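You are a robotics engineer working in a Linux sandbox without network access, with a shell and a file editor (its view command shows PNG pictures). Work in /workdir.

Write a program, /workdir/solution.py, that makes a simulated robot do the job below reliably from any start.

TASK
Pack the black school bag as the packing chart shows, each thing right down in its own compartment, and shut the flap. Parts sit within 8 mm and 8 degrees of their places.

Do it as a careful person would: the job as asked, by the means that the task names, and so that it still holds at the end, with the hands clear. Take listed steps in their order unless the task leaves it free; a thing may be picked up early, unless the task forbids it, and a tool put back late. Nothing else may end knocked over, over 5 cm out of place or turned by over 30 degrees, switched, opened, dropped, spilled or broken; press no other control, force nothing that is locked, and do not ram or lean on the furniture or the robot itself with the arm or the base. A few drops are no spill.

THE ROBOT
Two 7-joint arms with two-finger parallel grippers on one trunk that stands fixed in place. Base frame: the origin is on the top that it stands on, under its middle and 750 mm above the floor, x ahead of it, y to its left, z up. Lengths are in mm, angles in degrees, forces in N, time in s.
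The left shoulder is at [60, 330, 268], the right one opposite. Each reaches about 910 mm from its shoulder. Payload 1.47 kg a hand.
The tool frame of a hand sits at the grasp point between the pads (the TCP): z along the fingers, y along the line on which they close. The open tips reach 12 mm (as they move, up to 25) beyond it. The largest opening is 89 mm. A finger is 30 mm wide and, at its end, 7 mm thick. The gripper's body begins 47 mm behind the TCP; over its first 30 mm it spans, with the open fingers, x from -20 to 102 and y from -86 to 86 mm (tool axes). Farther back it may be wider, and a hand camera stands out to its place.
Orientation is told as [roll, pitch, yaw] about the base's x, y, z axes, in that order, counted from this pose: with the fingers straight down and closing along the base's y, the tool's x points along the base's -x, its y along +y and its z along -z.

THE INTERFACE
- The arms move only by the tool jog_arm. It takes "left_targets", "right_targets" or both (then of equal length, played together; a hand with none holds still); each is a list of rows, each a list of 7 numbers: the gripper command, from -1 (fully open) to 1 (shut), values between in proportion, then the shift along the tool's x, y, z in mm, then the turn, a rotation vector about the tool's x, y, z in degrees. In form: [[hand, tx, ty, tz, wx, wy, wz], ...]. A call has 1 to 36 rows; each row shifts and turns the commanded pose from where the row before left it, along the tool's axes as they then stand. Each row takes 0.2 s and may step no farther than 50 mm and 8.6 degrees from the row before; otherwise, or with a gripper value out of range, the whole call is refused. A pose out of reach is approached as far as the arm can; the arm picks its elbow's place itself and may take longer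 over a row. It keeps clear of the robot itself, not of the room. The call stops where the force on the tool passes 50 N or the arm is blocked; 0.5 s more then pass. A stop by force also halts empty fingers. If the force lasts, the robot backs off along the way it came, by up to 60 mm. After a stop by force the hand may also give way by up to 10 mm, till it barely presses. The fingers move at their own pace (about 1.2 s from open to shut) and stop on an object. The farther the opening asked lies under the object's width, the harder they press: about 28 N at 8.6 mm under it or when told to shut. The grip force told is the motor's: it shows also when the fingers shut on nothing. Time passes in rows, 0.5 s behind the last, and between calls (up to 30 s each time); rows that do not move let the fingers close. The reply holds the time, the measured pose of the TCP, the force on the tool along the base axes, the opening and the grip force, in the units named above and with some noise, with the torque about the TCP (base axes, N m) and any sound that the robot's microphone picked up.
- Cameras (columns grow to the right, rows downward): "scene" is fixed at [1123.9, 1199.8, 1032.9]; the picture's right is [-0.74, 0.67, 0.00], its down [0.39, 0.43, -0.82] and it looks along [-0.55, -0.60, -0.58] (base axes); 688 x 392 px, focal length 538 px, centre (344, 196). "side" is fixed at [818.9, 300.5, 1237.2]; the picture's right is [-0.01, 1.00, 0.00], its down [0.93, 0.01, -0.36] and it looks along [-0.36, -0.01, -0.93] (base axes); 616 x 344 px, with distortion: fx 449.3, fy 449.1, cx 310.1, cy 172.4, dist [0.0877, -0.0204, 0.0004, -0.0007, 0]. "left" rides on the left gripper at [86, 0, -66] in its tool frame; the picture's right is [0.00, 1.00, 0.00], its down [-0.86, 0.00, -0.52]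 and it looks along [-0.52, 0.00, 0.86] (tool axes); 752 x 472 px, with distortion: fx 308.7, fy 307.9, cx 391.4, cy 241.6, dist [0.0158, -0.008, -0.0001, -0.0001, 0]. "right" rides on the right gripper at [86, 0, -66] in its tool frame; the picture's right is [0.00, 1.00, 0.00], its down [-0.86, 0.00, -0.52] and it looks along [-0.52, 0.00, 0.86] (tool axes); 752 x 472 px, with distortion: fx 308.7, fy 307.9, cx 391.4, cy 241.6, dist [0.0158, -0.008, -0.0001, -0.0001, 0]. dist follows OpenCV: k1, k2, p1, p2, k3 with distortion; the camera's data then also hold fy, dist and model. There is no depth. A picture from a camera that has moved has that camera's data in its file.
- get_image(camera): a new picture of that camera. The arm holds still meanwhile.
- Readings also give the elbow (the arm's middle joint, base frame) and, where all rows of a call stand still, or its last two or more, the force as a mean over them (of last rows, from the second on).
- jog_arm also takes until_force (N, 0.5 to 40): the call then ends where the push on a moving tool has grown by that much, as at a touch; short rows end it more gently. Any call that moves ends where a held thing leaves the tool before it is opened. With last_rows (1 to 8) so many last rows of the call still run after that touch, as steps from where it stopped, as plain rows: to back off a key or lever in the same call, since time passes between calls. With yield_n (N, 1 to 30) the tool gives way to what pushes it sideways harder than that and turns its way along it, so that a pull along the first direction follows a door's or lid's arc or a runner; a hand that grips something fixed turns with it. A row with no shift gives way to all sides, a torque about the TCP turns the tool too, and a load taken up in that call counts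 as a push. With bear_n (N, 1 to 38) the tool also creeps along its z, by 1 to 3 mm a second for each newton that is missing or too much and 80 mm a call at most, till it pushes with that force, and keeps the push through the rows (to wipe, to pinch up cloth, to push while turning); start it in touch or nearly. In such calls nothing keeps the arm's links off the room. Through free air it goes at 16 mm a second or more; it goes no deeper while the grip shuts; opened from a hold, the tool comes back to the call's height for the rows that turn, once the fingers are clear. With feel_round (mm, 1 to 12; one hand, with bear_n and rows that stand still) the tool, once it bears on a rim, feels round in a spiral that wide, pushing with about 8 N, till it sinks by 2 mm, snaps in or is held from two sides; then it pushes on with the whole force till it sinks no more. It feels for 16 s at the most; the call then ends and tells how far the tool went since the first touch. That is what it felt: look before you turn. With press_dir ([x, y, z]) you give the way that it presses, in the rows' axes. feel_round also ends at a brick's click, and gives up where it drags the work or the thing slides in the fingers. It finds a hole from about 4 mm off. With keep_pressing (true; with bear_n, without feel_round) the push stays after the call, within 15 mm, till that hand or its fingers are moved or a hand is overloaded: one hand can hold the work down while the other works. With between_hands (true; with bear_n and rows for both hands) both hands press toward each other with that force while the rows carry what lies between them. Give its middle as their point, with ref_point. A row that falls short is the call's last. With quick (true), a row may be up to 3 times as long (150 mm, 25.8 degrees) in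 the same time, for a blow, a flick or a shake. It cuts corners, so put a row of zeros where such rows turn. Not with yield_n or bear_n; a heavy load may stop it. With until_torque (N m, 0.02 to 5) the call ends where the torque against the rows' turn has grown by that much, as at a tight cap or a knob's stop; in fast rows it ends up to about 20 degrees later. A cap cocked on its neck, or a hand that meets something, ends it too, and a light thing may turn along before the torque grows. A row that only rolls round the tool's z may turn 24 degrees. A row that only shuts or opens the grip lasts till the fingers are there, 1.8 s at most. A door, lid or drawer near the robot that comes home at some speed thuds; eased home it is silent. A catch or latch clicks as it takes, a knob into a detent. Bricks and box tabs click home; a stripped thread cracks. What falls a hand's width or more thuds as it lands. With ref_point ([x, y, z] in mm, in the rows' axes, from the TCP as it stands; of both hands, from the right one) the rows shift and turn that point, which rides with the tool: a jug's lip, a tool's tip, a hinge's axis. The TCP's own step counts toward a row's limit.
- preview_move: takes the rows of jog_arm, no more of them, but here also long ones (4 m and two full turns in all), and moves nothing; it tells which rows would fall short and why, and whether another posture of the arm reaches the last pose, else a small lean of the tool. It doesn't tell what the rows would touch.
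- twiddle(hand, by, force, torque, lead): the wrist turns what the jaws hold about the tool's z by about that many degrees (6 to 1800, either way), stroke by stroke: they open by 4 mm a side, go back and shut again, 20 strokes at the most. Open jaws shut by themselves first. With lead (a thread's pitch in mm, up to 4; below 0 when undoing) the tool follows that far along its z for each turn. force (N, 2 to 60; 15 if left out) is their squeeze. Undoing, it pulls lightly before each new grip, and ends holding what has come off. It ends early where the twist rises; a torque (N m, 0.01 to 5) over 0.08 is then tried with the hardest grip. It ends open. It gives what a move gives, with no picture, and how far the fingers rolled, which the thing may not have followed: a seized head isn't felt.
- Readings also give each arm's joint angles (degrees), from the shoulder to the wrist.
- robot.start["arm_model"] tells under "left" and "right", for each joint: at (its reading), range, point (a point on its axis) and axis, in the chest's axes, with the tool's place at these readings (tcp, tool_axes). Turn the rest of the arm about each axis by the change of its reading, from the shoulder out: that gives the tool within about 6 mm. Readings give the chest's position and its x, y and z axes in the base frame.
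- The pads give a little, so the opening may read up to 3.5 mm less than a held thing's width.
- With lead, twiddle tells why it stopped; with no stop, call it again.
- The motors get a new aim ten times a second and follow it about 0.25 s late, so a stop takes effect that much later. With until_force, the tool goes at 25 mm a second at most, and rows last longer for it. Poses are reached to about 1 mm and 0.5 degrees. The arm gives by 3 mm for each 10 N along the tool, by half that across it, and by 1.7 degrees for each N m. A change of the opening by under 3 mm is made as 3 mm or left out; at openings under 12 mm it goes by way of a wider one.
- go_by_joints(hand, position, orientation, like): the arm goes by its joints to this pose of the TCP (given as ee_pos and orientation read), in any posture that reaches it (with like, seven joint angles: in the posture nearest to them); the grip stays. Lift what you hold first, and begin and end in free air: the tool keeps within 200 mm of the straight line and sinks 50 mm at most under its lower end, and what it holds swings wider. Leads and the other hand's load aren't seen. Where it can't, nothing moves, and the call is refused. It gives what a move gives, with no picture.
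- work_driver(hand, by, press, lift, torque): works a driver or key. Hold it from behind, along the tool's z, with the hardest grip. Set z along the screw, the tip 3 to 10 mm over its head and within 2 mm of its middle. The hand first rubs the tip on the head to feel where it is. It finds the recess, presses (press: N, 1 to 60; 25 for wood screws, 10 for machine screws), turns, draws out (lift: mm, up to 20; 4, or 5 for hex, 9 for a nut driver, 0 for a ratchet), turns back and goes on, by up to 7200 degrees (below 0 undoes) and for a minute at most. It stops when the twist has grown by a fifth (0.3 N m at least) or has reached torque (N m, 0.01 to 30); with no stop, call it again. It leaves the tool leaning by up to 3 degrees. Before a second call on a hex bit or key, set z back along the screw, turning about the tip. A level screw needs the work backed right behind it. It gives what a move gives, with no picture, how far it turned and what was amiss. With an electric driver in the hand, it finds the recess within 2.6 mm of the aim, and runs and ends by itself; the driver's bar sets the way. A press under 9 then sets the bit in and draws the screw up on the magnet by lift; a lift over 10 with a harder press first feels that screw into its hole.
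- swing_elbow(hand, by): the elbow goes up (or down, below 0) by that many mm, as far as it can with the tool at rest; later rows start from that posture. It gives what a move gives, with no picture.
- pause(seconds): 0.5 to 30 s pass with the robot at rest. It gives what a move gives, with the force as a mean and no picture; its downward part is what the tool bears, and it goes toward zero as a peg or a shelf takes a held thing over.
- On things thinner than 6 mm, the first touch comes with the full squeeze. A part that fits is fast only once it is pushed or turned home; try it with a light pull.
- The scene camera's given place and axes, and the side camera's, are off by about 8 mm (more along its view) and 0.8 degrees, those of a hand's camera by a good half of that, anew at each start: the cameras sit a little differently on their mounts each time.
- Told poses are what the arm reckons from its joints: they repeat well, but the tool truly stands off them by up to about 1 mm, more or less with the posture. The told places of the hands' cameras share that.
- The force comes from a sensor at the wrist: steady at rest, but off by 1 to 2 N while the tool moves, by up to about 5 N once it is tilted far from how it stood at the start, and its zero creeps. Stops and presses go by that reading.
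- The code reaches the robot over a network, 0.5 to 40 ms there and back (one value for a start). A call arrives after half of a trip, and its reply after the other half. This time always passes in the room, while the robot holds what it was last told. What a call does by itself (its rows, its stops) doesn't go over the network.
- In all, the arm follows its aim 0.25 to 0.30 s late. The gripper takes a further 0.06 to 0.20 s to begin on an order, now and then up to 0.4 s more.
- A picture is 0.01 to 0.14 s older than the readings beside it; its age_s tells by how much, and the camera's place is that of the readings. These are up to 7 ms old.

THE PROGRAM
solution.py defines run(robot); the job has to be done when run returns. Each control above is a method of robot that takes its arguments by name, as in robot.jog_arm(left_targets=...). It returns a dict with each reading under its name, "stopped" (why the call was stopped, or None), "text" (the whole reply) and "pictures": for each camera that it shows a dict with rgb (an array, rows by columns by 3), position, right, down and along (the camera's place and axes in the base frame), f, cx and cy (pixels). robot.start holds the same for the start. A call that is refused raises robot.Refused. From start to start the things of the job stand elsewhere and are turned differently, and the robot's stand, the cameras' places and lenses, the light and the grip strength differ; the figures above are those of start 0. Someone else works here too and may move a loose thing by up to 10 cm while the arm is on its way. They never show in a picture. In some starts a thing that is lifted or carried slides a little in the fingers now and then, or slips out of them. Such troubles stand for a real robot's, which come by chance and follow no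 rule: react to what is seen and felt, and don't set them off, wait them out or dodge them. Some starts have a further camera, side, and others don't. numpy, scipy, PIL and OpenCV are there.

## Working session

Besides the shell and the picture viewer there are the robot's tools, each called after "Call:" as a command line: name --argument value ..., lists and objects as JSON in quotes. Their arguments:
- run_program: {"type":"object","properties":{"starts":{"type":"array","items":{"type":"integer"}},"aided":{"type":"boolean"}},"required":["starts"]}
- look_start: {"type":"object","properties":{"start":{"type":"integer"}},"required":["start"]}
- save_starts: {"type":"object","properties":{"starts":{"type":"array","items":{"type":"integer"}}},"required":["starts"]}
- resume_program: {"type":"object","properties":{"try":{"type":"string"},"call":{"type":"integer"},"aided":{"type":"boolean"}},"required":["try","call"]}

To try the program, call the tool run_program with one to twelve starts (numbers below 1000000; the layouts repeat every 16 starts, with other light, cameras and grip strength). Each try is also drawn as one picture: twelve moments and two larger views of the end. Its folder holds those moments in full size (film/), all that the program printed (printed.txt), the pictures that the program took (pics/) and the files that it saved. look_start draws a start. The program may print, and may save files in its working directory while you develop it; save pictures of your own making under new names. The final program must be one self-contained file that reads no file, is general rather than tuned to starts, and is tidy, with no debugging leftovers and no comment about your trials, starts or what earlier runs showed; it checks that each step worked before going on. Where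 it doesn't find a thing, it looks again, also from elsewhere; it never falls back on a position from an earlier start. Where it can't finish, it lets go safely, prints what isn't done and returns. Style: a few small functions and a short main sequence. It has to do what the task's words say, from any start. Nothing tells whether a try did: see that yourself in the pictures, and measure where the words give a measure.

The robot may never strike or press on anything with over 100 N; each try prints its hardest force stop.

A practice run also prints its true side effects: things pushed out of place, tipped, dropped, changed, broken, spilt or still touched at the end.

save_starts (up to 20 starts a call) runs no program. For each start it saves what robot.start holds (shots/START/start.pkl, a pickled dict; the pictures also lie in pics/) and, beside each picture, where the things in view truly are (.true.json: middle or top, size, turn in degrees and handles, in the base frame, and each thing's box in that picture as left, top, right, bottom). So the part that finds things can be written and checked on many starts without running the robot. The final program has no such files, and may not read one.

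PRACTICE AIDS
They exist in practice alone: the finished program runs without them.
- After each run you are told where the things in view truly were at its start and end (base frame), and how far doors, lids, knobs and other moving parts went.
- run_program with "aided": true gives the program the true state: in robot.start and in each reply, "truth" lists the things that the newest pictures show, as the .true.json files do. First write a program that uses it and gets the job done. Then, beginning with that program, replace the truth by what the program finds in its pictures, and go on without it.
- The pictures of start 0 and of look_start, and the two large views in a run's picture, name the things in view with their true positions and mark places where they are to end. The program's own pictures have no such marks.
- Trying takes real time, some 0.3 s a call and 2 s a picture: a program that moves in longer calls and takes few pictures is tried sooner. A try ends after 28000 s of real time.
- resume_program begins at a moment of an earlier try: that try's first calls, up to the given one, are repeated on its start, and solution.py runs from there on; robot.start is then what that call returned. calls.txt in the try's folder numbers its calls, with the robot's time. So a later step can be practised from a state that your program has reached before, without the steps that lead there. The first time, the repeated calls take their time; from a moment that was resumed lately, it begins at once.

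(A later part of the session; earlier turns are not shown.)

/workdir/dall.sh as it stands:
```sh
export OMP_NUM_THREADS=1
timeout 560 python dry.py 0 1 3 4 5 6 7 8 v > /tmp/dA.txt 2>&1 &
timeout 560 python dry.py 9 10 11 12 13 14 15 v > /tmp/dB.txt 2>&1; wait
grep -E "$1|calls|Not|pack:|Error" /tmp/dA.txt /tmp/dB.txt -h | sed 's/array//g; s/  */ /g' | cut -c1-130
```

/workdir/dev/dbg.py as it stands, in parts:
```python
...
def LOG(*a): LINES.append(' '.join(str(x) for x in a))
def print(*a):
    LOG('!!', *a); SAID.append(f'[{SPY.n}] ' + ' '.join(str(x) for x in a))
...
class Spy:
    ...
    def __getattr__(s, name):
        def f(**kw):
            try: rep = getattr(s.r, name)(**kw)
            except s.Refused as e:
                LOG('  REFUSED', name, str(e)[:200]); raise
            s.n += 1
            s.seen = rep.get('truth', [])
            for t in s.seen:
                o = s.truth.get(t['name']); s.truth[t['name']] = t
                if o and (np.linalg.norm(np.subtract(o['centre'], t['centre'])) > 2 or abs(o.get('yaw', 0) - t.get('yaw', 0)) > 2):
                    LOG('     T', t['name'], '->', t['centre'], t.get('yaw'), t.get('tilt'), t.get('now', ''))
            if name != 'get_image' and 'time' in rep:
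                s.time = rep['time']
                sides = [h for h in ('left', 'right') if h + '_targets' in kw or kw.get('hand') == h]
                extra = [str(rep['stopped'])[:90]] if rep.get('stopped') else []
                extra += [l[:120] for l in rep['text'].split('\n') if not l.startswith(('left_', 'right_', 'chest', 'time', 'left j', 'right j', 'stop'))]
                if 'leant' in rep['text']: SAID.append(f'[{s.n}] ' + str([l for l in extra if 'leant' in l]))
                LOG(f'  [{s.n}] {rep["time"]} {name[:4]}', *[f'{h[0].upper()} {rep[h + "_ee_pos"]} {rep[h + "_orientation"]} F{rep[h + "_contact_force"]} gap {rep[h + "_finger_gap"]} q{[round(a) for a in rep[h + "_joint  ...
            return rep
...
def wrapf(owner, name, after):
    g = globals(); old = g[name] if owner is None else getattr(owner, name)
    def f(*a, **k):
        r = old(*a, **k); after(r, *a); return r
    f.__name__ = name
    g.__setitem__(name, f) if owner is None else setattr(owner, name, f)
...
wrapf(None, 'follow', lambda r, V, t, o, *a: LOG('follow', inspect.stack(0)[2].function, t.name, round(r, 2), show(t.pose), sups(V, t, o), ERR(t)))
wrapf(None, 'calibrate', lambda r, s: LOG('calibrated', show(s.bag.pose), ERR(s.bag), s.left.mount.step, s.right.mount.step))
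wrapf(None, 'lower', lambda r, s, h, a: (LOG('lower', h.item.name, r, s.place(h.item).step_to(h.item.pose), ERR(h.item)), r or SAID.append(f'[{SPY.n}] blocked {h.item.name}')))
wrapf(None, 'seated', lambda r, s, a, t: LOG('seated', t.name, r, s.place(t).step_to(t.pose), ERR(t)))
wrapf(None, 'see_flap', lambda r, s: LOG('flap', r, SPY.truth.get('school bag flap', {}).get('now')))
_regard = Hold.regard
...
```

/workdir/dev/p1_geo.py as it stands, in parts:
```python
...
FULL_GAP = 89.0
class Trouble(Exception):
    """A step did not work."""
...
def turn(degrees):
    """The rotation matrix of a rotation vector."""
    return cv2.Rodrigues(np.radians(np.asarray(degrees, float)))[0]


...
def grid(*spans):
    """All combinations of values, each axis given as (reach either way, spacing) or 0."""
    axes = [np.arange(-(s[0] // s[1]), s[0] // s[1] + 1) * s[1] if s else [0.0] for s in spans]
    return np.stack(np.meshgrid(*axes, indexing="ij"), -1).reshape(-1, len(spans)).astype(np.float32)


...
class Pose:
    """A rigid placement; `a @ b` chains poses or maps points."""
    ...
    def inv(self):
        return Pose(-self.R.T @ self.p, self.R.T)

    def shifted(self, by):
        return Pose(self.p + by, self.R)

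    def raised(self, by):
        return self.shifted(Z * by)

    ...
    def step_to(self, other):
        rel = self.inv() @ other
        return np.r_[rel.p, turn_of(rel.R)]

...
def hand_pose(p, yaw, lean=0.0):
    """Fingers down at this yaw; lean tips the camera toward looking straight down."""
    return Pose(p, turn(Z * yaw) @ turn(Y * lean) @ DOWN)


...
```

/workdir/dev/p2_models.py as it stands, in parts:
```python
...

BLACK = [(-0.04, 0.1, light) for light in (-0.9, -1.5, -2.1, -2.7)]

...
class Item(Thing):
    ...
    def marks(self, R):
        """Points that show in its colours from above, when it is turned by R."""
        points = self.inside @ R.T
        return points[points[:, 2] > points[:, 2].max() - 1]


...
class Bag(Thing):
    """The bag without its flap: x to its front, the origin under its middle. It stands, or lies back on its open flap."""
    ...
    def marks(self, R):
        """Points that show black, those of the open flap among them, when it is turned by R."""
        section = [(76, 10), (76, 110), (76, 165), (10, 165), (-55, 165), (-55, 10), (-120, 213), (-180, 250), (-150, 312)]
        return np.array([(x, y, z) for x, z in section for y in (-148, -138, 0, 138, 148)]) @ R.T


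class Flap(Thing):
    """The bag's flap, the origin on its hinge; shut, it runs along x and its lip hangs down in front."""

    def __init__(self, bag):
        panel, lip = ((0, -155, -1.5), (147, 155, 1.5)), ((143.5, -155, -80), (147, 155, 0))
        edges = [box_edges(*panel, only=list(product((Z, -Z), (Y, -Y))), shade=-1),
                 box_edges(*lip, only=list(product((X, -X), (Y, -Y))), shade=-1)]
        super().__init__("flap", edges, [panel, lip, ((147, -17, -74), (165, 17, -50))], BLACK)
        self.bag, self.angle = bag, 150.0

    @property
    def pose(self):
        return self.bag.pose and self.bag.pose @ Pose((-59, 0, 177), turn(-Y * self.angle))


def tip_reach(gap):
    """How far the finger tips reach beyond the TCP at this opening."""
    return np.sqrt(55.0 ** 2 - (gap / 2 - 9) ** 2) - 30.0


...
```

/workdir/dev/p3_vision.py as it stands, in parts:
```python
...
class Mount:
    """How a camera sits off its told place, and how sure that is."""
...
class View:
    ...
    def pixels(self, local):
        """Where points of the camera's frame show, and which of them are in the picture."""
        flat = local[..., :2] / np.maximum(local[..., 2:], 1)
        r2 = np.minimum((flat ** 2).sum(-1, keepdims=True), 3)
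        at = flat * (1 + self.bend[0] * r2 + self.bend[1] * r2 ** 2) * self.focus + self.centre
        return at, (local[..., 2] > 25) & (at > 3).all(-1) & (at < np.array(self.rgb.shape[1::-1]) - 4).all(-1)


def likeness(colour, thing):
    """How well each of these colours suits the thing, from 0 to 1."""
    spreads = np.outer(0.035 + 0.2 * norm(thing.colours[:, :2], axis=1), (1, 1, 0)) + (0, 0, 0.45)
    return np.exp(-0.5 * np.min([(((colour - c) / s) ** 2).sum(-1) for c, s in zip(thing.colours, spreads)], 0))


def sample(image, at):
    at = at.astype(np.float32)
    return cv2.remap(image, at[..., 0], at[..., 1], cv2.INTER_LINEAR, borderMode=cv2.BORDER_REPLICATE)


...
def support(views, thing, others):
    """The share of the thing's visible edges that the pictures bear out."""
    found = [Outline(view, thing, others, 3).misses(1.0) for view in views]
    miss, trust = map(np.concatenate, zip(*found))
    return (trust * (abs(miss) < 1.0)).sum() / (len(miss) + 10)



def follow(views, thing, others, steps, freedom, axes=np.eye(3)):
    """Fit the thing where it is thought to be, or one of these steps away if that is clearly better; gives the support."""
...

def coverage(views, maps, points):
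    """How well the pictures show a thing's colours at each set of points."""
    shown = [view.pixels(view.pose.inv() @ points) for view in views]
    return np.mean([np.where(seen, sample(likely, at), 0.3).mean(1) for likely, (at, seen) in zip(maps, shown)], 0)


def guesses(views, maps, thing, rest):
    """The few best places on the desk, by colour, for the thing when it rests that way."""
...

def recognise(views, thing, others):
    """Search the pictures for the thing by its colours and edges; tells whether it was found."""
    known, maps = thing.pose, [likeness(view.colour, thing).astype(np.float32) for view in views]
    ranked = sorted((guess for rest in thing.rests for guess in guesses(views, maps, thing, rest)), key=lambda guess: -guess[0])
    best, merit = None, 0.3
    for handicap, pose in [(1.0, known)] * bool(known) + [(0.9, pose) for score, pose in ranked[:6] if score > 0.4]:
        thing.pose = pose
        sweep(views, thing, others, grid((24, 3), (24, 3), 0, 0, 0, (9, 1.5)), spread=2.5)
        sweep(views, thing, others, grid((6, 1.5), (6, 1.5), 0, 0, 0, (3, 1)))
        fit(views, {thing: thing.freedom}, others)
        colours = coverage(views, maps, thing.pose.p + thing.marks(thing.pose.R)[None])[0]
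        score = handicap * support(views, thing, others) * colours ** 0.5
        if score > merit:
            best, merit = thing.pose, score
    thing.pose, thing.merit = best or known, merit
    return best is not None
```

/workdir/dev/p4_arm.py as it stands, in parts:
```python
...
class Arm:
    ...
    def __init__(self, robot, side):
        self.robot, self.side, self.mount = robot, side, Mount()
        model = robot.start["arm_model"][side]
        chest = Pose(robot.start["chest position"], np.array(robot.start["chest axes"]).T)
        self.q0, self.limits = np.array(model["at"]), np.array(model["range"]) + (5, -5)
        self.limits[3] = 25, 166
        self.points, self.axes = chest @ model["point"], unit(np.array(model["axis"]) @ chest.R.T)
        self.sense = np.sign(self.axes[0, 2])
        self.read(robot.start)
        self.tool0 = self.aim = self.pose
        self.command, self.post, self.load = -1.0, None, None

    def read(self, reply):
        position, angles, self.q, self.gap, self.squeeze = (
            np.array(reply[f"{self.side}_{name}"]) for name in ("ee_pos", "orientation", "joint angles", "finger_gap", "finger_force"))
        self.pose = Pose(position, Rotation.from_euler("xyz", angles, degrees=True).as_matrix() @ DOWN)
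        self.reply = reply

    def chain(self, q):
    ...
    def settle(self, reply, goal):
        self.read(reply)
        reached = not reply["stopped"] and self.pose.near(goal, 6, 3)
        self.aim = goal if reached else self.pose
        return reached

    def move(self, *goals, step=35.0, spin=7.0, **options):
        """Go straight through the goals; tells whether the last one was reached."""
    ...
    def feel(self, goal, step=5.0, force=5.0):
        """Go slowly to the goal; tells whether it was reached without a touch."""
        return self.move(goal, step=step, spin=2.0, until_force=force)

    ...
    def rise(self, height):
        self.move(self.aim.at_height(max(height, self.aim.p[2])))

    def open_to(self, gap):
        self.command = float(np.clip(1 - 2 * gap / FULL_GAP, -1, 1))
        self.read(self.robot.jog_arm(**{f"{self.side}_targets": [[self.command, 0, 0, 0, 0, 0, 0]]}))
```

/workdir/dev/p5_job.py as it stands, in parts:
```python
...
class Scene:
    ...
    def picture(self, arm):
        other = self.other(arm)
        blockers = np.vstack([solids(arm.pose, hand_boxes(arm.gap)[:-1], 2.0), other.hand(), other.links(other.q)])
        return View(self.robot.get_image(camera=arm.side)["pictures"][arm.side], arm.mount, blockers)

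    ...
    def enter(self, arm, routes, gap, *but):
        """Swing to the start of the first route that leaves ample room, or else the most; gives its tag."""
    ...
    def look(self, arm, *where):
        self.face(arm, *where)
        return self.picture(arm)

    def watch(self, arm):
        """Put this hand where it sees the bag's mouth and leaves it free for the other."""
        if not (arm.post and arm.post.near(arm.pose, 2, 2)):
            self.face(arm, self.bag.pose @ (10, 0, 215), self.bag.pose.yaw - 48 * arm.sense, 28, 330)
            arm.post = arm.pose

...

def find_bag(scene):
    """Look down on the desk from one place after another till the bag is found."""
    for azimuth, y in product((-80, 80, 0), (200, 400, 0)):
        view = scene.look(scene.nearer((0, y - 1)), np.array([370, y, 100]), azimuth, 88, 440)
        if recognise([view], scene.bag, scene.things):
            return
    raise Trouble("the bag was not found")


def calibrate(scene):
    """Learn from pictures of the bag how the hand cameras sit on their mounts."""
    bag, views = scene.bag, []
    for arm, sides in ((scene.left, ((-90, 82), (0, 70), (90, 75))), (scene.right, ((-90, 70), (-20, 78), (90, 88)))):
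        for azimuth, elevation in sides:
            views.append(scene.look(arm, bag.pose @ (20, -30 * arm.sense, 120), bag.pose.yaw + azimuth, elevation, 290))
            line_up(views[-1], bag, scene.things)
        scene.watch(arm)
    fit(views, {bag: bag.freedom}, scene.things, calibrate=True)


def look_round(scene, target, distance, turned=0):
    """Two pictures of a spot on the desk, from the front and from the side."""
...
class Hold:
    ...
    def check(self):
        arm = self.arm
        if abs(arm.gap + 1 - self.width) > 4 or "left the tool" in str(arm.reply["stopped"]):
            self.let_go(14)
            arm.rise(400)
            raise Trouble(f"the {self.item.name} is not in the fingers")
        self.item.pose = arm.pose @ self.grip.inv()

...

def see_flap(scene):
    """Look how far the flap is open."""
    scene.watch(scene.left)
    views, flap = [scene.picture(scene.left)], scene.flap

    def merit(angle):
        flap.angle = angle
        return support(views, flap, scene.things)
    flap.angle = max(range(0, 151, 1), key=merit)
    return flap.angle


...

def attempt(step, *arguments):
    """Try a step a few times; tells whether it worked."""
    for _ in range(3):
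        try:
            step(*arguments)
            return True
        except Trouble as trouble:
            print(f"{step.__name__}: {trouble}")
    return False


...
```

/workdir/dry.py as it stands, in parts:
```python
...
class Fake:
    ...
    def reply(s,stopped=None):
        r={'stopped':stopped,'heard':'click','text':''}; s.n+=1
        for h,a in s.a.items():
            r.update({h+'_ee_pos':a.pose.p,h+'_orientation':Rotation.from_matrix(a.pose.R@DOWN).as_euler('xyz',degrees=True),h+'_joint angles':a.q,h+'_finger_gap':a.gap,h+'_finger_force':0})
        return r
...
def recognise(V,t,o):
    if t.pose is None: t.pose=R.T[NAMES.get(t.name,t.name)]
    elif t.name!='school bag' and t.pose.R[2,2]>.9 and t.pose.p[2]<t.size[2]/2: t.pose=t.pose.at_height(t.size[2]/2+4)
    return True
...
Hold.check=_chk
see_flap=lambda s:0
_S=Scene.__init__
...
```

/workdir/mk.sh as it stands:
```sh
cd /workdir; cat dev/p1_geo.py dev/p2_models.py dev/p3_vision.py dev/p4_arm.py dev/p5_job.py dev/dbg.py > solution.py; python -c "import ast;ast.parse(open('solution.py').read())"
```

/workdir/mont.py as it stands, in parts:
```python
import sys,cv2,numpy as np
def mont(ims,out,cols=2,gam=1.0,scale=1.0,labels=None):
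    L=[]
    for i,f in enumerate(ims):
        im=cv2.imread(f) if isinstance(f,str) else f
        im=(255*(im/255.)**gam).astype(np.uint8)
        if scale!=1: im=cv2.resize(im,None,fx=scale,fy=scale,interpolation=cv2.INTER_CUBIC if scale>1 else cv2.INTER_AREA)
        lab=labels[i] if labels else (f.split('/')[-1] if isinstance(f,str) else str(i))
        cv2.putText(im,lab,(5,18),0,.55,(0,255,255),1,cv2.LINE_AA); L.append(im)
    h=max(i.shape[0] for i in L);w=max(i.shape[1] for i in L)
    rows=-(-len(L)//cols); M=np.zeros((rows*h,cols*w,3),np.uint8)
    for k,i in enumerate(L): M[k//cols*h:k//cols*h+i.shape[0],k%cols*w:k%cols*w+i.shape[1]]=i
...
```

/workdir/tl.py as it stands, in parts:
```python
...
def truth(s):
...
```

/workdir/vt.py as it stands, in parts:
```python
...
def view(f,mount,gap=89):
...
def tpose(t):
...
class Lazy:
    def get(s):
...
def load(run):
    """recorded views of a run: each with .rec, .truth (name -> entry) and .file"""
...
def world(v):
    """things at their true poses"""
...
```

View /workdir/v/a.png

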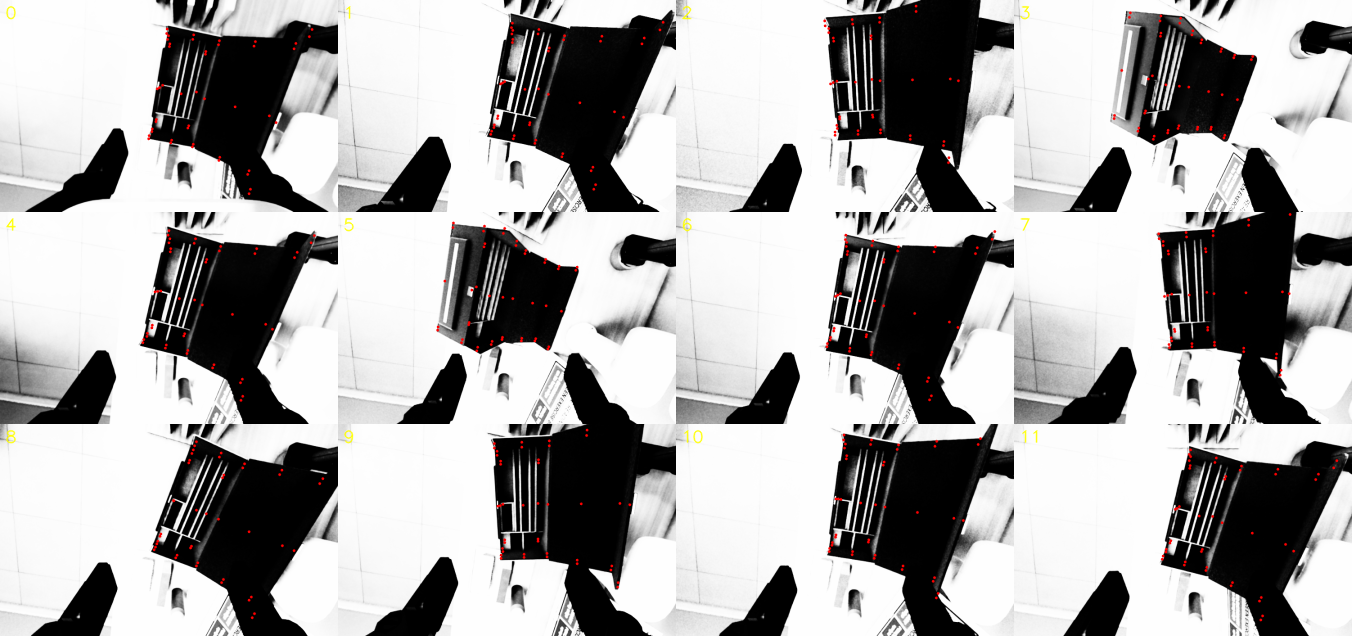

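```bash
cd /workdir && python - <<'E'
s=open('dev/p2_models.py').read()
s=s.replace("BLACK = [(-0.04, 0.1, light) for light in (-0.9, -1.5, -2.1, -2.7)]","BLACK = [(-0.03, blue, light) for blue in (0.04, 0.1) for light in (-0.8, -1.2, -1.7, -2.2, -2.8)]")
s=s.replace('''        section = [(76, 10), (76, 110), (76, 165), (10, 165), (-55, 165), (-55, 10), (-120, 213), (-180, 250), (-150, 312)]
        return np.array([(x, y, z) for x, z in section for y in (-148, -138, 0, 138, 148)]) @ R.T''','''        section = [(70, 20), (70, 100), (60, 110), (0, 150), (-50, 160), (-50, 20), (-90, 195), (-130, 218), (-175, 245), (-155, 300)]
        return np.array([(x, y, z) for x, z in section for y in (-143, -128, -60, 60, 128, 143)]) @ R.T''')
open('dev/p2_models.py','w').write(s)
E
cat > ev3.py <<'E'
exec(open('/workdir/vt.py').read())
for run in sorted(glob.glob('runs/013_*'))[int(sys.argv[1])::2]:
    out=[]
    for L in load(run[5:]):
        v=L.get(); bag=Bag(); flap=Flap(bag); t0=time.time(); T=tpose(v.truth['school bag'])
        ok=recognise([v],bag,[bag,flap]); d=ok and T.step_to(bag.pose).round(0)
        maps=[likeness(v.colour,bag).astype(np.float32)]
        G=sorted((g for r in bag.rests for g in guesses([v],maps,bag,r)),key=lambda g:-g[0])
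        out.append(f"{bag.merit:.2f} {d[[0,1,5]].astype(int) if ok else '-'} c{coverage([v],maps,T.p+bag.marks(T.R)[None])[0]:.2f} g{G[0][0]:.2f}{T.step_to(G[0][1])[[0,1,4,5]].astype(int)}")
    print(run[14:],*out,sep=' | ')
E
export OMP_NUM_THREADS=1; (python ev3.py 0 > /tmp/a.txt & python ev3.py 1 > /tmp/b.txt; wait); cat /tmp/a.txt /tmp/b.txt | sed 's/  */ /g'
```

```text
0 | 0.62 [ 0 -3 0] c0.68 g0.81[ 14 22 -63 15] | 0.30 - c0.67 g0.81[ 25 -2 -63 -6] | 0.70 [4 0 0] c0.71 g0.86[ -9 -8 -63 0] | 0.68 [-6 3 1] c0.68 g0.82[ 5 -7 -63 -16]
12 | 0.65 [-5 0 0] c0.59 g0.77[-24 -12 -63 0] | 0.48 [ 2 17 0] c0.63 g0.81[-26 2 -63 -8] | 0.70 [-3 -5 0] c0.64 g0.79[-16 0 -63 16] | 0.71 [ 2 -2 0] c0.62 g0.77[-69 13 -52 -71]
19 | 0.75 [5 0 0] c0.77 g0.89[ -8 -10 -63 0] | 0.72 [-4 3 0] c0.68 g0.77[-96 137 -48 82] | 0.76 [2 5 0] c0.78 g0.89[-35 16 -63 0] | 0.35 [-5 65 0] c0.57 g0.76[-10 14 -62 -24]
23 | 0.75 [3 3 0] c0.71 g0.83[ 58 7 -63 0] | 0.70 [ 3 -4 0] c0.64 g0.78[ 3 1 -63 8] | 0.76 [-3 0 0] c0.75 g0.87[-35 -9 -63 0] | 0.66 [-2 -1 0] c0.61 g0.70[ -5 -4 -63 -13]
4 | 0.72 [ 7 -1 0] c0.65 g0.87[-51 -28 -64 0] | 0.72 [-3 3 0] c0.73 g0.87[-37 5 -64 0] | 0.76 [4 6 0] c0.72 g0.89[-35 41 -62 25] | 0.37 [-59 56 -19] c0.71 g0.87[-76 43 -63 -3]
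8 | 0.72 [4 4 0] c0.71 g0.84[ 4 22 -63 9] | 0.73 [ 1 -3 0] c0.73 g0.84[-20 13 -63 0] | 0.72 [-2 2 0] c0.66 g0.84[-21 -11 -63 2] | 0.64 [ 0 -8 0] c0.66 g0.83[ 23 -32 -63 -15]
1 | 0.74 [ 8 -7 0] c0.70 g0.86[-28 -5 -63 1] | 0.65 [-2 8 0] c0.64 g0.87[-34 14 -63 -1] | 0.72 [10 2 0] c0.70 g0.85[-45 29 -63 -1] | 0.61 [0 3 0] c0.68 g0.80[ 11 -3 -63 -16]
18 | 0.53 [1 4 0] c0.75 g0.82[-8 -1 0 0] | 0.56 [-1 -6 0] c0.71 g0.79[-10 -6 0 0] | 0.67 [-3 0 0] c0.85 g0.85[2 1 0 0] | 0.50 [ 1 -3 0] c0.65 g0.70[-1 -9 0 0]
2 | 0.46 [-1 7 0] c0.71 g0.77[4 6 0 0] | 0.49 [ 0 -8 0] c0.61 g0.69[4 1 0 0] | 0.60 [-3 -2 0] c0.84 g0.86[ 4 -3 0 0] | 0.47 [0 0 0] c0.53 g0.68[ -56 -135 0 -32]
30 | 0.64 [2 1 1] c0.64 g0.75[ 30 -5 -63 -11] | 0.30 - c0.39 g0.48[ -93 -141 -47 -85] | 0.67 [-1 3 1] c0.74 g0.81[ 15 17 -63 16] | 0.65 [ 7 -4 1] c0.55 g0.74[ 12 -17 0 0]
5 | 0.30 - c0.72 g0.89[ 0 -12 -63 -7] | 0.74 [2 4 0] c0.79 g0.89[-32 19 -63 0] | 0.74 [4 1 0] c0.77 g0.89[-21 1 -63 -4] | 0.40 [ 5 34 0] c0.61 g0.72[ 20 2 -63 -15]
9 | 0.73 [2 1 1] c0.66 g0.87[-34 18 -63 1] | 0.70 [1 0 1] c0.69 g0.87[-21 -5 -63 -16] | 0.30 - c0.74 g0.86[-40 -17 -63 -8] | 0.30 - c0.69 g0.84[-30 -11 -63 -16]
```

```bash
cd /workdir && python - <<'E'
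s=open('dev/p2_models.py').read()
s=s.replace('''        """Points that show in its colours from above, when it is turned by R."""
        points = self.inside @ R.T
        return points[points[:, 2] > points[:, 2].max() - 1]''','''        """Points that show in its colours from above, when it is turned by R, and their weights."""
        points = self.inside @ R.T
        points = points[points[:, 2] > points[:, 2].max() - 1]
        return points, np.full(len(points), 1 / len(points))''')
a=s.index('        """Points that show black'); b=s.index("class Flap")
s=s[:a]+'''        """Points of it and its open flap, which show black, and with negative weights points just beside them."""
        section = [(70, 20), (70, 100), (60, 130), (0, 165), (-50, 170), (-90, 195), (-130, 218), (-175, 245), (-155, 300)]
        within = [(x, y, z) for x, z in section for y in (-143, -128, -60, 60, 128, 143)]
        beside = [(x, y, z) for x, z in section[2:] for y in (-168, 168)] + [(125, y, 20) for y in (-140, -70, 0, 70, 140)]
        return (within + beside) @ R.T, np.r_[[1 / len(within)] * len(within), [-0.6 / len(beside)] * len(beside)]


'''+s[b:]
open('dev/p2_models.py','w').write(s)
s=open('dev/p3_vision.py').read()
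a=s.index('def coverage('); b=s.index("def recognise(")
s=s[:a]+'''def coverage(views, maps, spots, points, weights):
    """How well the pictures show a thing's colours at these points round each spot."""
    shown = [view.pixels(view.pose.inv() @ (spots[:, None] + points)) for view in views]
    return np.mean([np.where(seen, sample(likely, at), 0.3) @ weights for likely, (at, seen) in zip(maps, shown)], 0).clip(0)


def guesses(views, maps, thing, rest):
    """The few best places on the desk, by colour, for the thing when it rests that way."""
    spots = grid((160, 5), (560, 5), 0) + (390, 200, rest.p[2])
    widened = [cv2.dilate(likely, np.ones((9, 9))) for likely in maps]
    spots = spots[coverage(views, widened, spots, Z * thing.marks(rest.R)[0][:, 2].mean(), [1]) > 0.5]
    if not len(spots):
        return
    turns = [turn(Z * yaw) @ rest.R for yaw in range(-88, 90, 4)]
    scores = np.array([coverage(views, maps, spots, *thing.marks(R)) for R in turns])
    for _ in range(3):
        way, spot = np.unravel_index(scores.argmax(), scores.shape)
        yield scores[way, spot], Pose(spots[spot], turns[way])
        scores[:, norm(spots - spots[spot], axis=1) < 25] = 0


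'''+s[b:]
s=s.replace("coverage(views, maps, thing.pose.p + thing.marks(thing.pose.R)[None])[0]","coverage(views, maps, thing.pose.p[None], *thing.marks(thing.pose.R))[0]")
s=s.replace("(len(miss) + 10)\n\n\n\n","(len(miss) + 10)\n\n\n")
open('dev/p3_vision.py','w').write(s)
s=open('ev3.py').read()
s=s.replace("T.p+bag.marks(T.R)[None]","T.p[None],*bag.marks(T.R)")
open('ev3.py','w').write(s)
E
export OMP_NUM_THREADS=1; (python ev3.py 0 > /tmp/a.txt & python ev3.py 1 > /tmp/b.txt; wait); cat /tmp/a.txt /tmp/b.txt | sed 's/  */ /g'
```

```text
0 | 0.59 [-1 -4 0] c0.62 g0.67[ 5 -7 0 -3] | 0.56 [3 3 0] c0.56 g0.60[ 0 -7 0 -7] | 0.65 [4 0 0] c0.60 g0.69[10 -7 0 -3] | 0.61 [-7 -4 1] c0.56 g0.61[-15 1 0 0]
12 | 0.60 [-5 0 0] c0.48 g0.57[-1 -2 0 -4] | 0.61 [ 5 -2 0] c0.56 g0.60[ 25 -19 -63 -18] | 0.62 [-2 -5 0] c0.49 g0.57[-1 -2 0 0] | 0.58 [ 2 -2 0] c0.46 g0.57[-62 221 -55 63]
19 | 0.71 [ 6 -1 0] c0.68 g0.71[ 5 10 0 0] | 0.67 [-3 3 0] c0.60 g0.67[-8 0 0 -3] | 0.69 [2 5 0] c0.64 g0.70[ 5 0 0 -3] | 0.57 [-3 3 0] c0.51 g0.61[ 0 0 0 -3]
23 | 0.72 [3 3 0] c0.68 g0.69[ 9 -3 0 -3] | 0.66 [ 3 -4 0] c0.64 g0.68[3 1 0 0] | 0.69 [-3 0 0] c0.62 g0.69[ 4 -3 0 -3] | 0.60 [-2 -1 0] c0.45 g0.54[ 0 -4 0 -3]
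4 | 0.65 [ 7 -2 0] c0.54 g0.64[13 5 0 4] | 0.65 [-3 3 0] c0.59 g0.65[ 4 -1 0 -3] | 0.66 [4 6 0] c0.51 g0.65[12 10 0 0] | 0.59 [-3 -4 0] c0.55 g0.64[ 5 -6 0 0]
8 | 0.67 [4 3 0] c0.58 g0.66[ 3 -2 0 -5] | 0.69 [ 1 -3 0] c0.66 g0.67[0 3 0 0] | 0.61 [-2 2 0] c0.54 g0.62[9 2 0 3] | 0.57 [ 0 -8 0] c0.52 g0.59[ -1 -21 -63 -15]
1 | 0.69 [ 8 -8 0] c0.56 g0.65[ 11 -23 0 -6] | 0.58 [-2 8 0] c0.48 g0.63[ -8 -14 0 -10] | 0.64 [10 2 0] c0.52 g0.62[10 6 0 2] | 0.53 [0 3 0] c0.57 g0.64[-13 -14 -63 -19]
18 | 0.52 [1 4 0] c0.70 g0.79[-2 5 0 0] | 0.56 [-1 -6 0] c0.65 g0.72[-4 -5 0 0] | 0.65 [-2 0 0] c0.71 g0.76[-4 0 0 0] | 0.44 [ 1 -3 0] c0.49 g0.57[ -5 -25 0 -1]
2 | 0.47 [-1 6 0] c0.71 g0.73[-2 5 0 0] | 0.49 [ 0 -8 0] c0.62 g0.66[ 0 -4 0 0] | 0.58 [-3 -2 0] c0.76 g0.76[-4 0 0 0] | 0.44 [ 0 -1 0] c0.46 g0.57[ -7 -20 0 -1]
30 | 0.62 [2 1 1] c0.60 g0.64[-4 -2 0 0] | 0.49 [-2 2 1] c0.36 g0.42[-11 -11 0 -8] | 0.64 [-1 3 1] c0.65 g0.69[1 0 0 0] | 0.56 [8 3 1] c0.28 g0.57[ 17 -18 0 0]
5 | 0.66 [ 3 -5 0] c0.64 g0.68[-2 3 0 0] | 0.68 [2 4 0] c0.67 g0.74[ 8 -4 0 -4] | 0.71 [5 1 0] c0.66 g0.72[ 11 -10 0 -4] | 0.58 [ 7 -8 0] c0.47 g0.54[17 -7 0 3]
9 | 0.68 [2 1 1] c0.59 g0.66[13 -1 0 -1] | 0.61 [1 0 1] c0.56 g0.64[7 2 0 6] | 0.68 [0 1 1] c0.57 g0.65[ 8 -2 0 -1] | 0.67 [-3 -4 0] c0.54 g0.61[-1 -8 0 -1]
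```

```bash
cd /workdir && python - <<'E'
s=open('dev/p4_arm.py').read()
s=s.replace("        self.read(robot.start)\n","        self.heard = []\n        self.read(robot.start)\n")
s=s.replace("        self.reply = reply\n","        self.stopped = reply.get(\"stopped\")\n        self.heard.append(reply.get(\"heard\"))\n")
s=s.replace('reached = not reply["stopped"] and','reached = not self.stopped and')
s=s.replace('''        position, angles, self.q, self.gap, self.squeeze = (
            np.array(reply[f"{self.side}_{name}"]) for name in ("ee_pos", "orientation", "joint angles", "finger_gap", "finger_force"))''','''        position, angles, self.q, self.gap = (
            np.array(reply[f"{self.side}_{name}"]) for name in ("ee_pos", "orientation", "joint angles", "finger_gap"))''')
open('dev/p4_arm.py','w').write(s)
s=open('dev/p5_job.py').read()
s=s.replace('str(arm.reply["stopped"])','str(arm.stopped)')
a=s.index("def find_bag("); b=s.index("def calibrate(")
s=s[:a]+'''def find_bag(scene):
    """Look down on the desk from one side after another till the bag is found."""
    for arm, *where in ((scene.left, -80, 88, 440), (scene.left, 0, 88, 440), (scene.right, -90, 58, 470), (scene.left, 80, 88, 440)):
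        if recognise([scene.look(arm, np.array([370, 200, 100]), *where)], scene.bag, scene.things):
            return
    raise Trouble("the bag was not found")


'''+s[b:]
s=s.replace('''    bag, views = scene.bag, []
    for arm, sides in ((scene.left, ((-90, 82), (0, 70), (90, 75))), (scene.right, ((-90, 70), (-20, 78), (90, 88)))):
''','''    bag, views = scene.bag, []
    for arm, sides in ((scene.left, ((-90, 82), (0, 70), (90, 75))), (scene.right, ((-90, 70), (-20, 78), (90, 88)))):
        arm.mount = Mount()
''')
s=s.replace('''scene.things, calibrate=True)
''','''scene.things, calibrate=True)
    if support(views, bag, scene.things) < 0.55:
        raise Trouble("the pictures of the bag do not agree")
''')
a=s.index("def see_flap("); b=s.index("def attempt(")
s=s[:a]+'''def flap_is_open(scene):
    scene.watch(scene.left)
    scene.flap.angle = OPEN
    seen = support([scene.picture(scene.left)], scene.flap, scene.things) > 0.25
    scene.flap.angle = OPEN * seen
    return seen


def lead_flap(scene):
    """Take the flap's right edge loosely between the fingers, lead it down and slip out from under it."""
    arm, bag = scene.right, scene.bag

    def routes():
        for lean, radius in product((-45, -39, -33), (90, 110)):
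            held = [bag.pose @ hand_pose(HINGE + turn(-Y * angle) @ (radius, -152, 0), 90, lean) for angle in range(OPEN, 24, -25)]
            beside = [pose.shifted(bag.pose.R @ (0, -48, 0)) for pose in held]
            yield [beside[0].raised(120), beside[0], *held, beside[-1]], [beside[0], *held]
    arm.open_to(FULL_GAP)
    beside, *held = scene.enter(arm, routes(), FULL_GAP, scene.flap)
    if arm.move(beside):
        arm.move(*held, step=8, until_force=10)
        arm.move(arm.aim.shifted(bag.pose.R @ (0, -48, 0)), step=10)
    arm.rise(350)


def press_flap(scene):
    """Press lightly on the flap; tells whether it lies right down."""
    arm, tips = scene.right, tip_reach(0)
    spots = [scene.bag.pose @ hand_pose((65, -70, HINGE[2] + tips + 1.5), yaw) for yaw in (90, -90, 0, 180)]
    arm.open_to(0)
    spot = scene.enter(arm, [([pose.raised(110), pose.raised(5)], pose) for pose in spots], 0)
    arm.feel(spot.raised(-6), force=8)
    down = arm.pose.p[2] < spot.p[2] + 3
    arm.rise(330)
    return down


def shut_flap(scene):
    """Bring the flap down, and make sure that its catch has taken."""
    scene.right.heard.clear()
    if flap_is_open(scene):
        lead_flap(scene)
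    if flap_is_open(scene) or not ("click" in str(scene.right.heard) or press_flap(scene)):
        raise Trouble("the flap is not shut")


'''+s[b:]
open('dev/p5_job.py','w').write(s)
s=open('dev/p2_models.py').read()
s=s.replace("self.bag, self.angle = bag, 150.0","self.bag, self.angle = bag, OPEN")
s=s.replace("Pose((-59, 0, 177), turn(-Y * self.angle))","Pose(HINGE, turn(-Y * self.angle))")
s=s.replace("BLACK = [","HINGE, OPEN = np.array([-59, 0, 177]), 150      # the flap's axis in the bag, and how far it opens\nBLACK = [")
open('dev/p2_models.py','w').write(s)
s=open('dev/dbg.py').read()
s=s.replace("wrapf(None, 'see_flap', lambda r, s: LOG('flap', r, SPY.truth.get('school bag flap', {}).get('now')))","wrapf(None, 'flap_is_open', lambda r, s: LOG('flap open', r, round(SUP[0], 2), SPY.truth.get('school bag flap', {}).get('now')))\nSUP = [0]\nwrapf(None, 'support', lambda r, *a: SUP.__setitem__(0, r))")
s=s.replace("LOG('calibrated', show","LOG('calibrated', round(SUP[0], 2), show")
s=s.replace("not l.startswith(('left_',","not l.startswith(('hardest', 'left_',")
open('dev/dbg.py','w').write(s)
s=open('dry.py').read()
s=s.replace("see_flap=lambda s:0","def flap_is_open(s):\n    s.watch(s.left); s.nf=getattr(s,'nf',0)+1; s.flap.angle=150*(s.nf==1); return s.nf==1")
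s=s.replace("'heard':'click'","'heard':None")
open('dry.py','w').write(s)
E
cat > ev5.py <<'E'
# merit of the true pose in every pair of look_round pictures
exec(open('/workdir/vt.py').read())
for run in sys.argv[1:]:
    V=[v for v in load(run) if 'look_round' in v.rec['stack']]
    for a,b in zip(V[::2],V[1::2]):
        vs=[a.get(),b.get()]; bag,flap,items=world(b); al=[bag,flap]+items; out=[]
        for t in items:
            if norm(t.pose.p[:2]-(vs[0].pose.p[:2]+vs[1].pose.p[:2])/2)>250 or norm((bag.pose.inv()@t.pose.p)[1])<160: continue
            maps=[likeness(v.colour,t).astype(np.float32) for v in vs]; P=t.pose
            c=[coverage([v],[m],t.pose.p[None],*t.marks(t.pose.R))[0] for v,m in zip(vs,maps)]
            cols=np.vstack([sample(v.colour,v.pixels(v.pose.inv()@(t.pose.p+t.marks(t.pose.R)[0]))[0][None])[0] for v in vs])
            if t.name in sys.argv[0] or np.mean(c)<.6: out.append(f"{t.name[-6:]} s{support(vs,t,al):.2f} c{c[0]:.2f},{c[1]:.2f} {np.median(cols,0)}")
        print(run,a.rec['call'],*out,sep=' | ')
E
OMP_NUM_THREADS=1 python ev5.py 012_start1; sh dall.sh "stand_up|_flap"
```

```text
012_start1 | 21 | l case s0.57 c0.51,0.51 [ 0.07 -0.19  0.08] |  flask s0.26 c0.28,0.06 [-0.15  0.03 -0.31]
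012_start1 | 27 | il tin s0.40 c0.56,0.40 [-0.13  0.41 -0.46]
012_start1 | 33 | l case s0.56 c0.58,0.52 [ 0.05 -0.19  0.09] |  flask s0.20 c0.33,0.05 [-0.61  0.06 -0.47]
012_start1 | 62 | l case s0.59 c0.52,0.55 [ 0.08 -0.19 -0.08] |  flask s0.13 c0.64,0.44 [-0.72  0.06 -0.66]
012_start1 | 84 | l case s0.84 c0.44,0.51 [ 0.08 -0.17 -0.11] |  flask s0.17 c0.51,0.20 [-0.61  0.03 -0.51]
012_start1 | 114 |  flask s0.29 c0.39,0.08 [-0.3   0.02 -0.29]
012_start1 | 143
012_start1 | 149 | il tin s0.52 c0.62,0.36 [-0.13  0.41 -0.47]
012_start1 | 178 | t case s0.27 c0.57,0.50 [-0.02  0.11  0.15]
012_start1 | 207
012_start1 | 236
012_start1 | 274
 stand_up left routes 4 swings 1 q [ 7. 11. -52. 118. 25. 73. -146.] t 0.8
 stand_up left routes 2 swings 3 q [ 20. 17. -26. 97. -46. 112. -53.] t 0.2
 lead_flap right routes 5 swings 1 q [ 34. -44. 21. 143. 41. 57. 127.] t 1.1
 press_flap right routes 1 swings 1 q [ 55. 25. 0. 70. -0. 85. 146.] t 0.0
 calls 201 cpu 28 worst (6, 'left', ([-24., -33., -21., 143., -12., 69., -37.]), ['take', 'pick', 'pack', 'attempt']) []
 stand_up left routes 4 swings 1 q [ 9. 14. -53. 115. 29. 74. -144.] t 0.4
 stand_up left routes 10 swings 1 q [ 38. 26. -45. 90. -36. 113. -58.] t 0.6
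 lead_flap right routes 6 swings 1 q [ 36. -49. 20. 146. 40. 58. 130.] t 0.8
 press_flap right routes 1 swings 1 q [ 55. 20. -0. 77. 0. 83. 147.] t 0.0
 calls 199 cpu 21 worst (4, 'left', ([ 32., 47., -36., 89., -22., 100., -46.]), ['set_down', 'stand_up', 'pack', 'attempt']) []
 stand_up left routes 2 swings 1 q [ -25. 16. -27. 110. 31. 83. -147.] t 0.3
 stand_up left routes 4 swings 1 q [-14. -9. -47. 117. 47. 88. 66.] t 0.8
 lead_flap right routes 6 swings 1 q [ 36. -47. 20. 145. 39. 56. 133.] t 1.0
 press_flap right routes 1 swings 1 q [ 53. 21. -0. 75. 0. 83. 148.] t 0.0
 calls 198 cpu 25 worst (6, 'left', ([ -27., 30., -24., 114., 39., 70., -157.]), ['__init__', 'take', 'stand_up', 'pack']) []
pack: the left arm finds no free way
pack: the left arm finds no free way
pack: the left arm finds no free way
 stand_up left routes 5 swings 1 q [ 24. 15. -65. 118. 26. 69. -144.] t 2.3
 stand_up left routes 24 swings 1 q [ 14. -23. -67. 131. 55. 78. 62.] t 1.9
 lead_flap right routes 6 swings 1 q [ 159. -75. -38. 141. -66. 87. -126.] t 1.2
 press_flap right routes 1 swings 1 q [ 57. 12. -0. 89. 0. 80. 159.] t 0.1
 calls 210 cpu 56 worst (1, 'left', ([ 12., 32., -52., 122., 45., 57., -159.]), ['feel', 'take', 'stand_up', 'pack']) []
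 stand_up left routes 3 swings 1 q [ -4. 17. -41. 111. 30. 80. -148.] t 1.4
 stand_up left routes 1 swings 1 q [ 79. -40. -57. 130. -84. 114. -59.] t 0.3
 lead_flap right routes 3 swings 1 q [ 9. -46. 19. 143. 53. 78. 91.] t 0.5
 press_flap right routes 1 swings 1 q [ 53. 23. -0. 73. -0. 84. 131.] t 0.0
 calls 198 cpu 19 worst (3, 'left', ([ -8., 32., -36., 115., 41., 68., -160.]), ['__init__', 'take', 'stand_up', 'pack']) [('short
 stand_up left routes 4 swings 1 q [ 5. 11. -51. 118. 27. 72. -141.] t 0.2
 stand_up left routes 2 swings 3 q [ 19. 17. -26. 97. -46. 111. -54.] t 0.1
 lead_flap right routes 6 swings 1 q [ 34. -49. 20. 146. 41. 60. 127.] t 0.4
 press_flap right routes 1 swings 1 q [ 55. 20. 0. 77. -0. 83. 146.] t 0.0
 calls 201 cpu 12 worst (7, 'left', ([-16., -36., -1., 142., -13., 71., 77.]), ['enter', 'enter', 'face', 'look']) []
 stand_up left routes 3 swings 1 q [ 6. 19. -54. 112. 35. 81. -149.] t 0.2
 stand_up left routes 2 swings 3 q [ 19. 18. -27. 92. -42. 110. -55.] t 0.1
 lead_flap right routes 6 swings 1 q [ 33. -48. 20. 145. 41. 59. 126.] t 0.4
 press_flap right routes 1 swings 1 q [ 54. 22. -0. 75. 0. 84. 145.] t 0.0
 calls 201 cpu 11 worst (6, 'left', ([-22., -27., -0., 125., -12., 77., 70.]), ['enter', 'enter', 'face', 'look']) []
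 stand_up left routes 3 swings 1 q [ -18. 16. -27. 109. 26. 80. -147.] t 0.2
 stand_up left routes 10 swings 1 q [ -1. 17. 3. 90. -44. 119. -48.] t 0.4
 lead_flap right routes 6 swings 1 q [ 25. -52. 19. 146. 44. 67. 117.] t 0.3
 press_flap right routes 1 swings 1 q [ 52. 18. 0. 80. -0. 82. 141.] t 0.0
 calls 199 cpu 11 worst (6, 'left', ([-24., -9., -0., 110., -1., 81., -24.]), ['enter', 'enter', 'face', 'look']) []
 stand_up left routes 4 swings 1 q [ 8. 17. -54. 113. 29. 77. -150.] t 1.6
 stand_up left routes 10 swings 1 q [ 24. 20. -27. 92. -42. 116. -53.] t 0.8
 lead_flap right routes 6 swings 1 q [ 42. -46. 21. 145. 36. 52. 141.] t 0.7
 press_flap right routes 1 swings 1 q [ 55. 21. -0. 76. 0. 83. 151.] t 0.0
 calls 199 cpu 30 worst (6, 'left', ([ 21., 41., -22., 92., -30., 102., -39.]), ['set_down', 'stand_up', 'pack', 'attempt']) [('sh
 stand_up left routes 3 swings 1 q [ -17. 16. -27. 109. 26. 80. -147.] t 0.4
 stand_up left routes 2 swings 3 q [ -5. 18. 3. 89. -47. 116. -51.] t 0.1
 lead_flap right routes 6 swings 1 q [ 38. -50. 20. 147. 37. 56. 137.] t 0.7
 press_flap right routes 1 swings 1 q [ 53. 17. -0. 81. 0. 82. 150.] t 0.0
 calls 201 cpu 21 worst (6, 'left', ([-33., -39., -1., 135., -11., 77., 58.]), ['enter', 'enter', 'face', 'look']) []
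 stand_up left routes 4 swings 1 q [ 11. 16. -53. 114. 28. 76. -150.] t 3.0
 stand_up left routes 10 swings 1 q [ 39. 25. -44. 92. -36. 114. -56.] t 0.7
 lead_flap right routes 6 swings 1 q [ 40. -51. 20. 147. 37. 56. 138.] t 0.9
 press_flap right routes 1 swings 1 q [ 55. 17. 0. 82. 0. 82. 150.] t 0.1
 calls 199 cpu 30 worst (4, 'left', ([ 33., 46., -36., 90., -22., 100., -44.]), ['set_down', 'stand_up', 'pack', 'attempt']) []
 stand_up left routes 3 swings 1 q [ -7. 18. -41. 109. 32. 81. -147.] t 0.5
 stand_up left routes 1 swings 1 q [ 75. -42. -57. 131. -87. 113. -61.] t 0.7
 lead_flap right routes 1 swings 1 q [ 29. -40. 3. 145. 49. 67. 92.] t 0.1
 press_flap right routes 1 swings 1 q [ 52. 27. 0. 67. -0. 86. 129.] t 0.0
 calls 198 cpu 9 worst (6, 'left', ([-19., -25., -0., 124., -12., 78., 73.]), ['enter', 'enter', 'face', 'look']) []
 stand_up left routes 1 swings 1 q [ -33. 23. -14. 101. 29. 91. -150.] t 0.2
 stand_up left routes 2 swings 1 q [ -7. 11. 2. 93. -39. 109. -53.] t 0.1
 lead_flap right routes 5 swings 1 q [ 28. -45. 21. 143. 43. 61. 121.] t 1.3
 press_flap right routes 1 swings 1 q [ 53. 25. -0. 69. -0. 85. 143.] t 0.0
 calls 199 cpu 48 worst (8, 'left', ([ -34., 35., -12., 105., 32., 77., -158.]), ['__init__', 'take', 'stand_up', 'pack']) []
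 stand_up left routes 3 swings 1 q [ -19. 16. -27. 108. 25. 81. -149.] t 0.3
 stand_up left routes 10 swings 1 q [ -2. 15. 3. 93. -44. 118. -48.] t 0.7
 lead_flap right routes 1 swings 1 q [ 28. -38. 3. 144. 49. 67. 91.] t 0.0
 press_flap right routes 1 swings 1 q [ 51. 28. -0. 65. 0. 87. 128.] t 0.0
 calls 199 cpu 5 worst (5, 'left', ([-25., -35., 1., 126., 1., 89., 79.]), ['carry', 'insert', 'pack', 'attempt']) []
 stand_up left routes 3 swings 1 q [ -18. 16. -27. 109. 27. 79. -146.] t 0.2
 stand_up left routes 2 swings 3 q [ -6. 18. 3. 90. -47. 115. -52.] t 0.0
 lead_flap right routes 6 swings 1 q [ 40. -45. 21. 145. 35. 51. 141.] t 0.4
 press_flap right routes 1 swings 1 q [ 53. 22. 0. 75. -0. 84. 151.] t 0.0
 calls 201 cpu 13 worst (8, 'left', ([ -20., 30., -23., 113., 35., 65., -155.]), ['feel', 'take', 'stand_up', 'pack']) []
```

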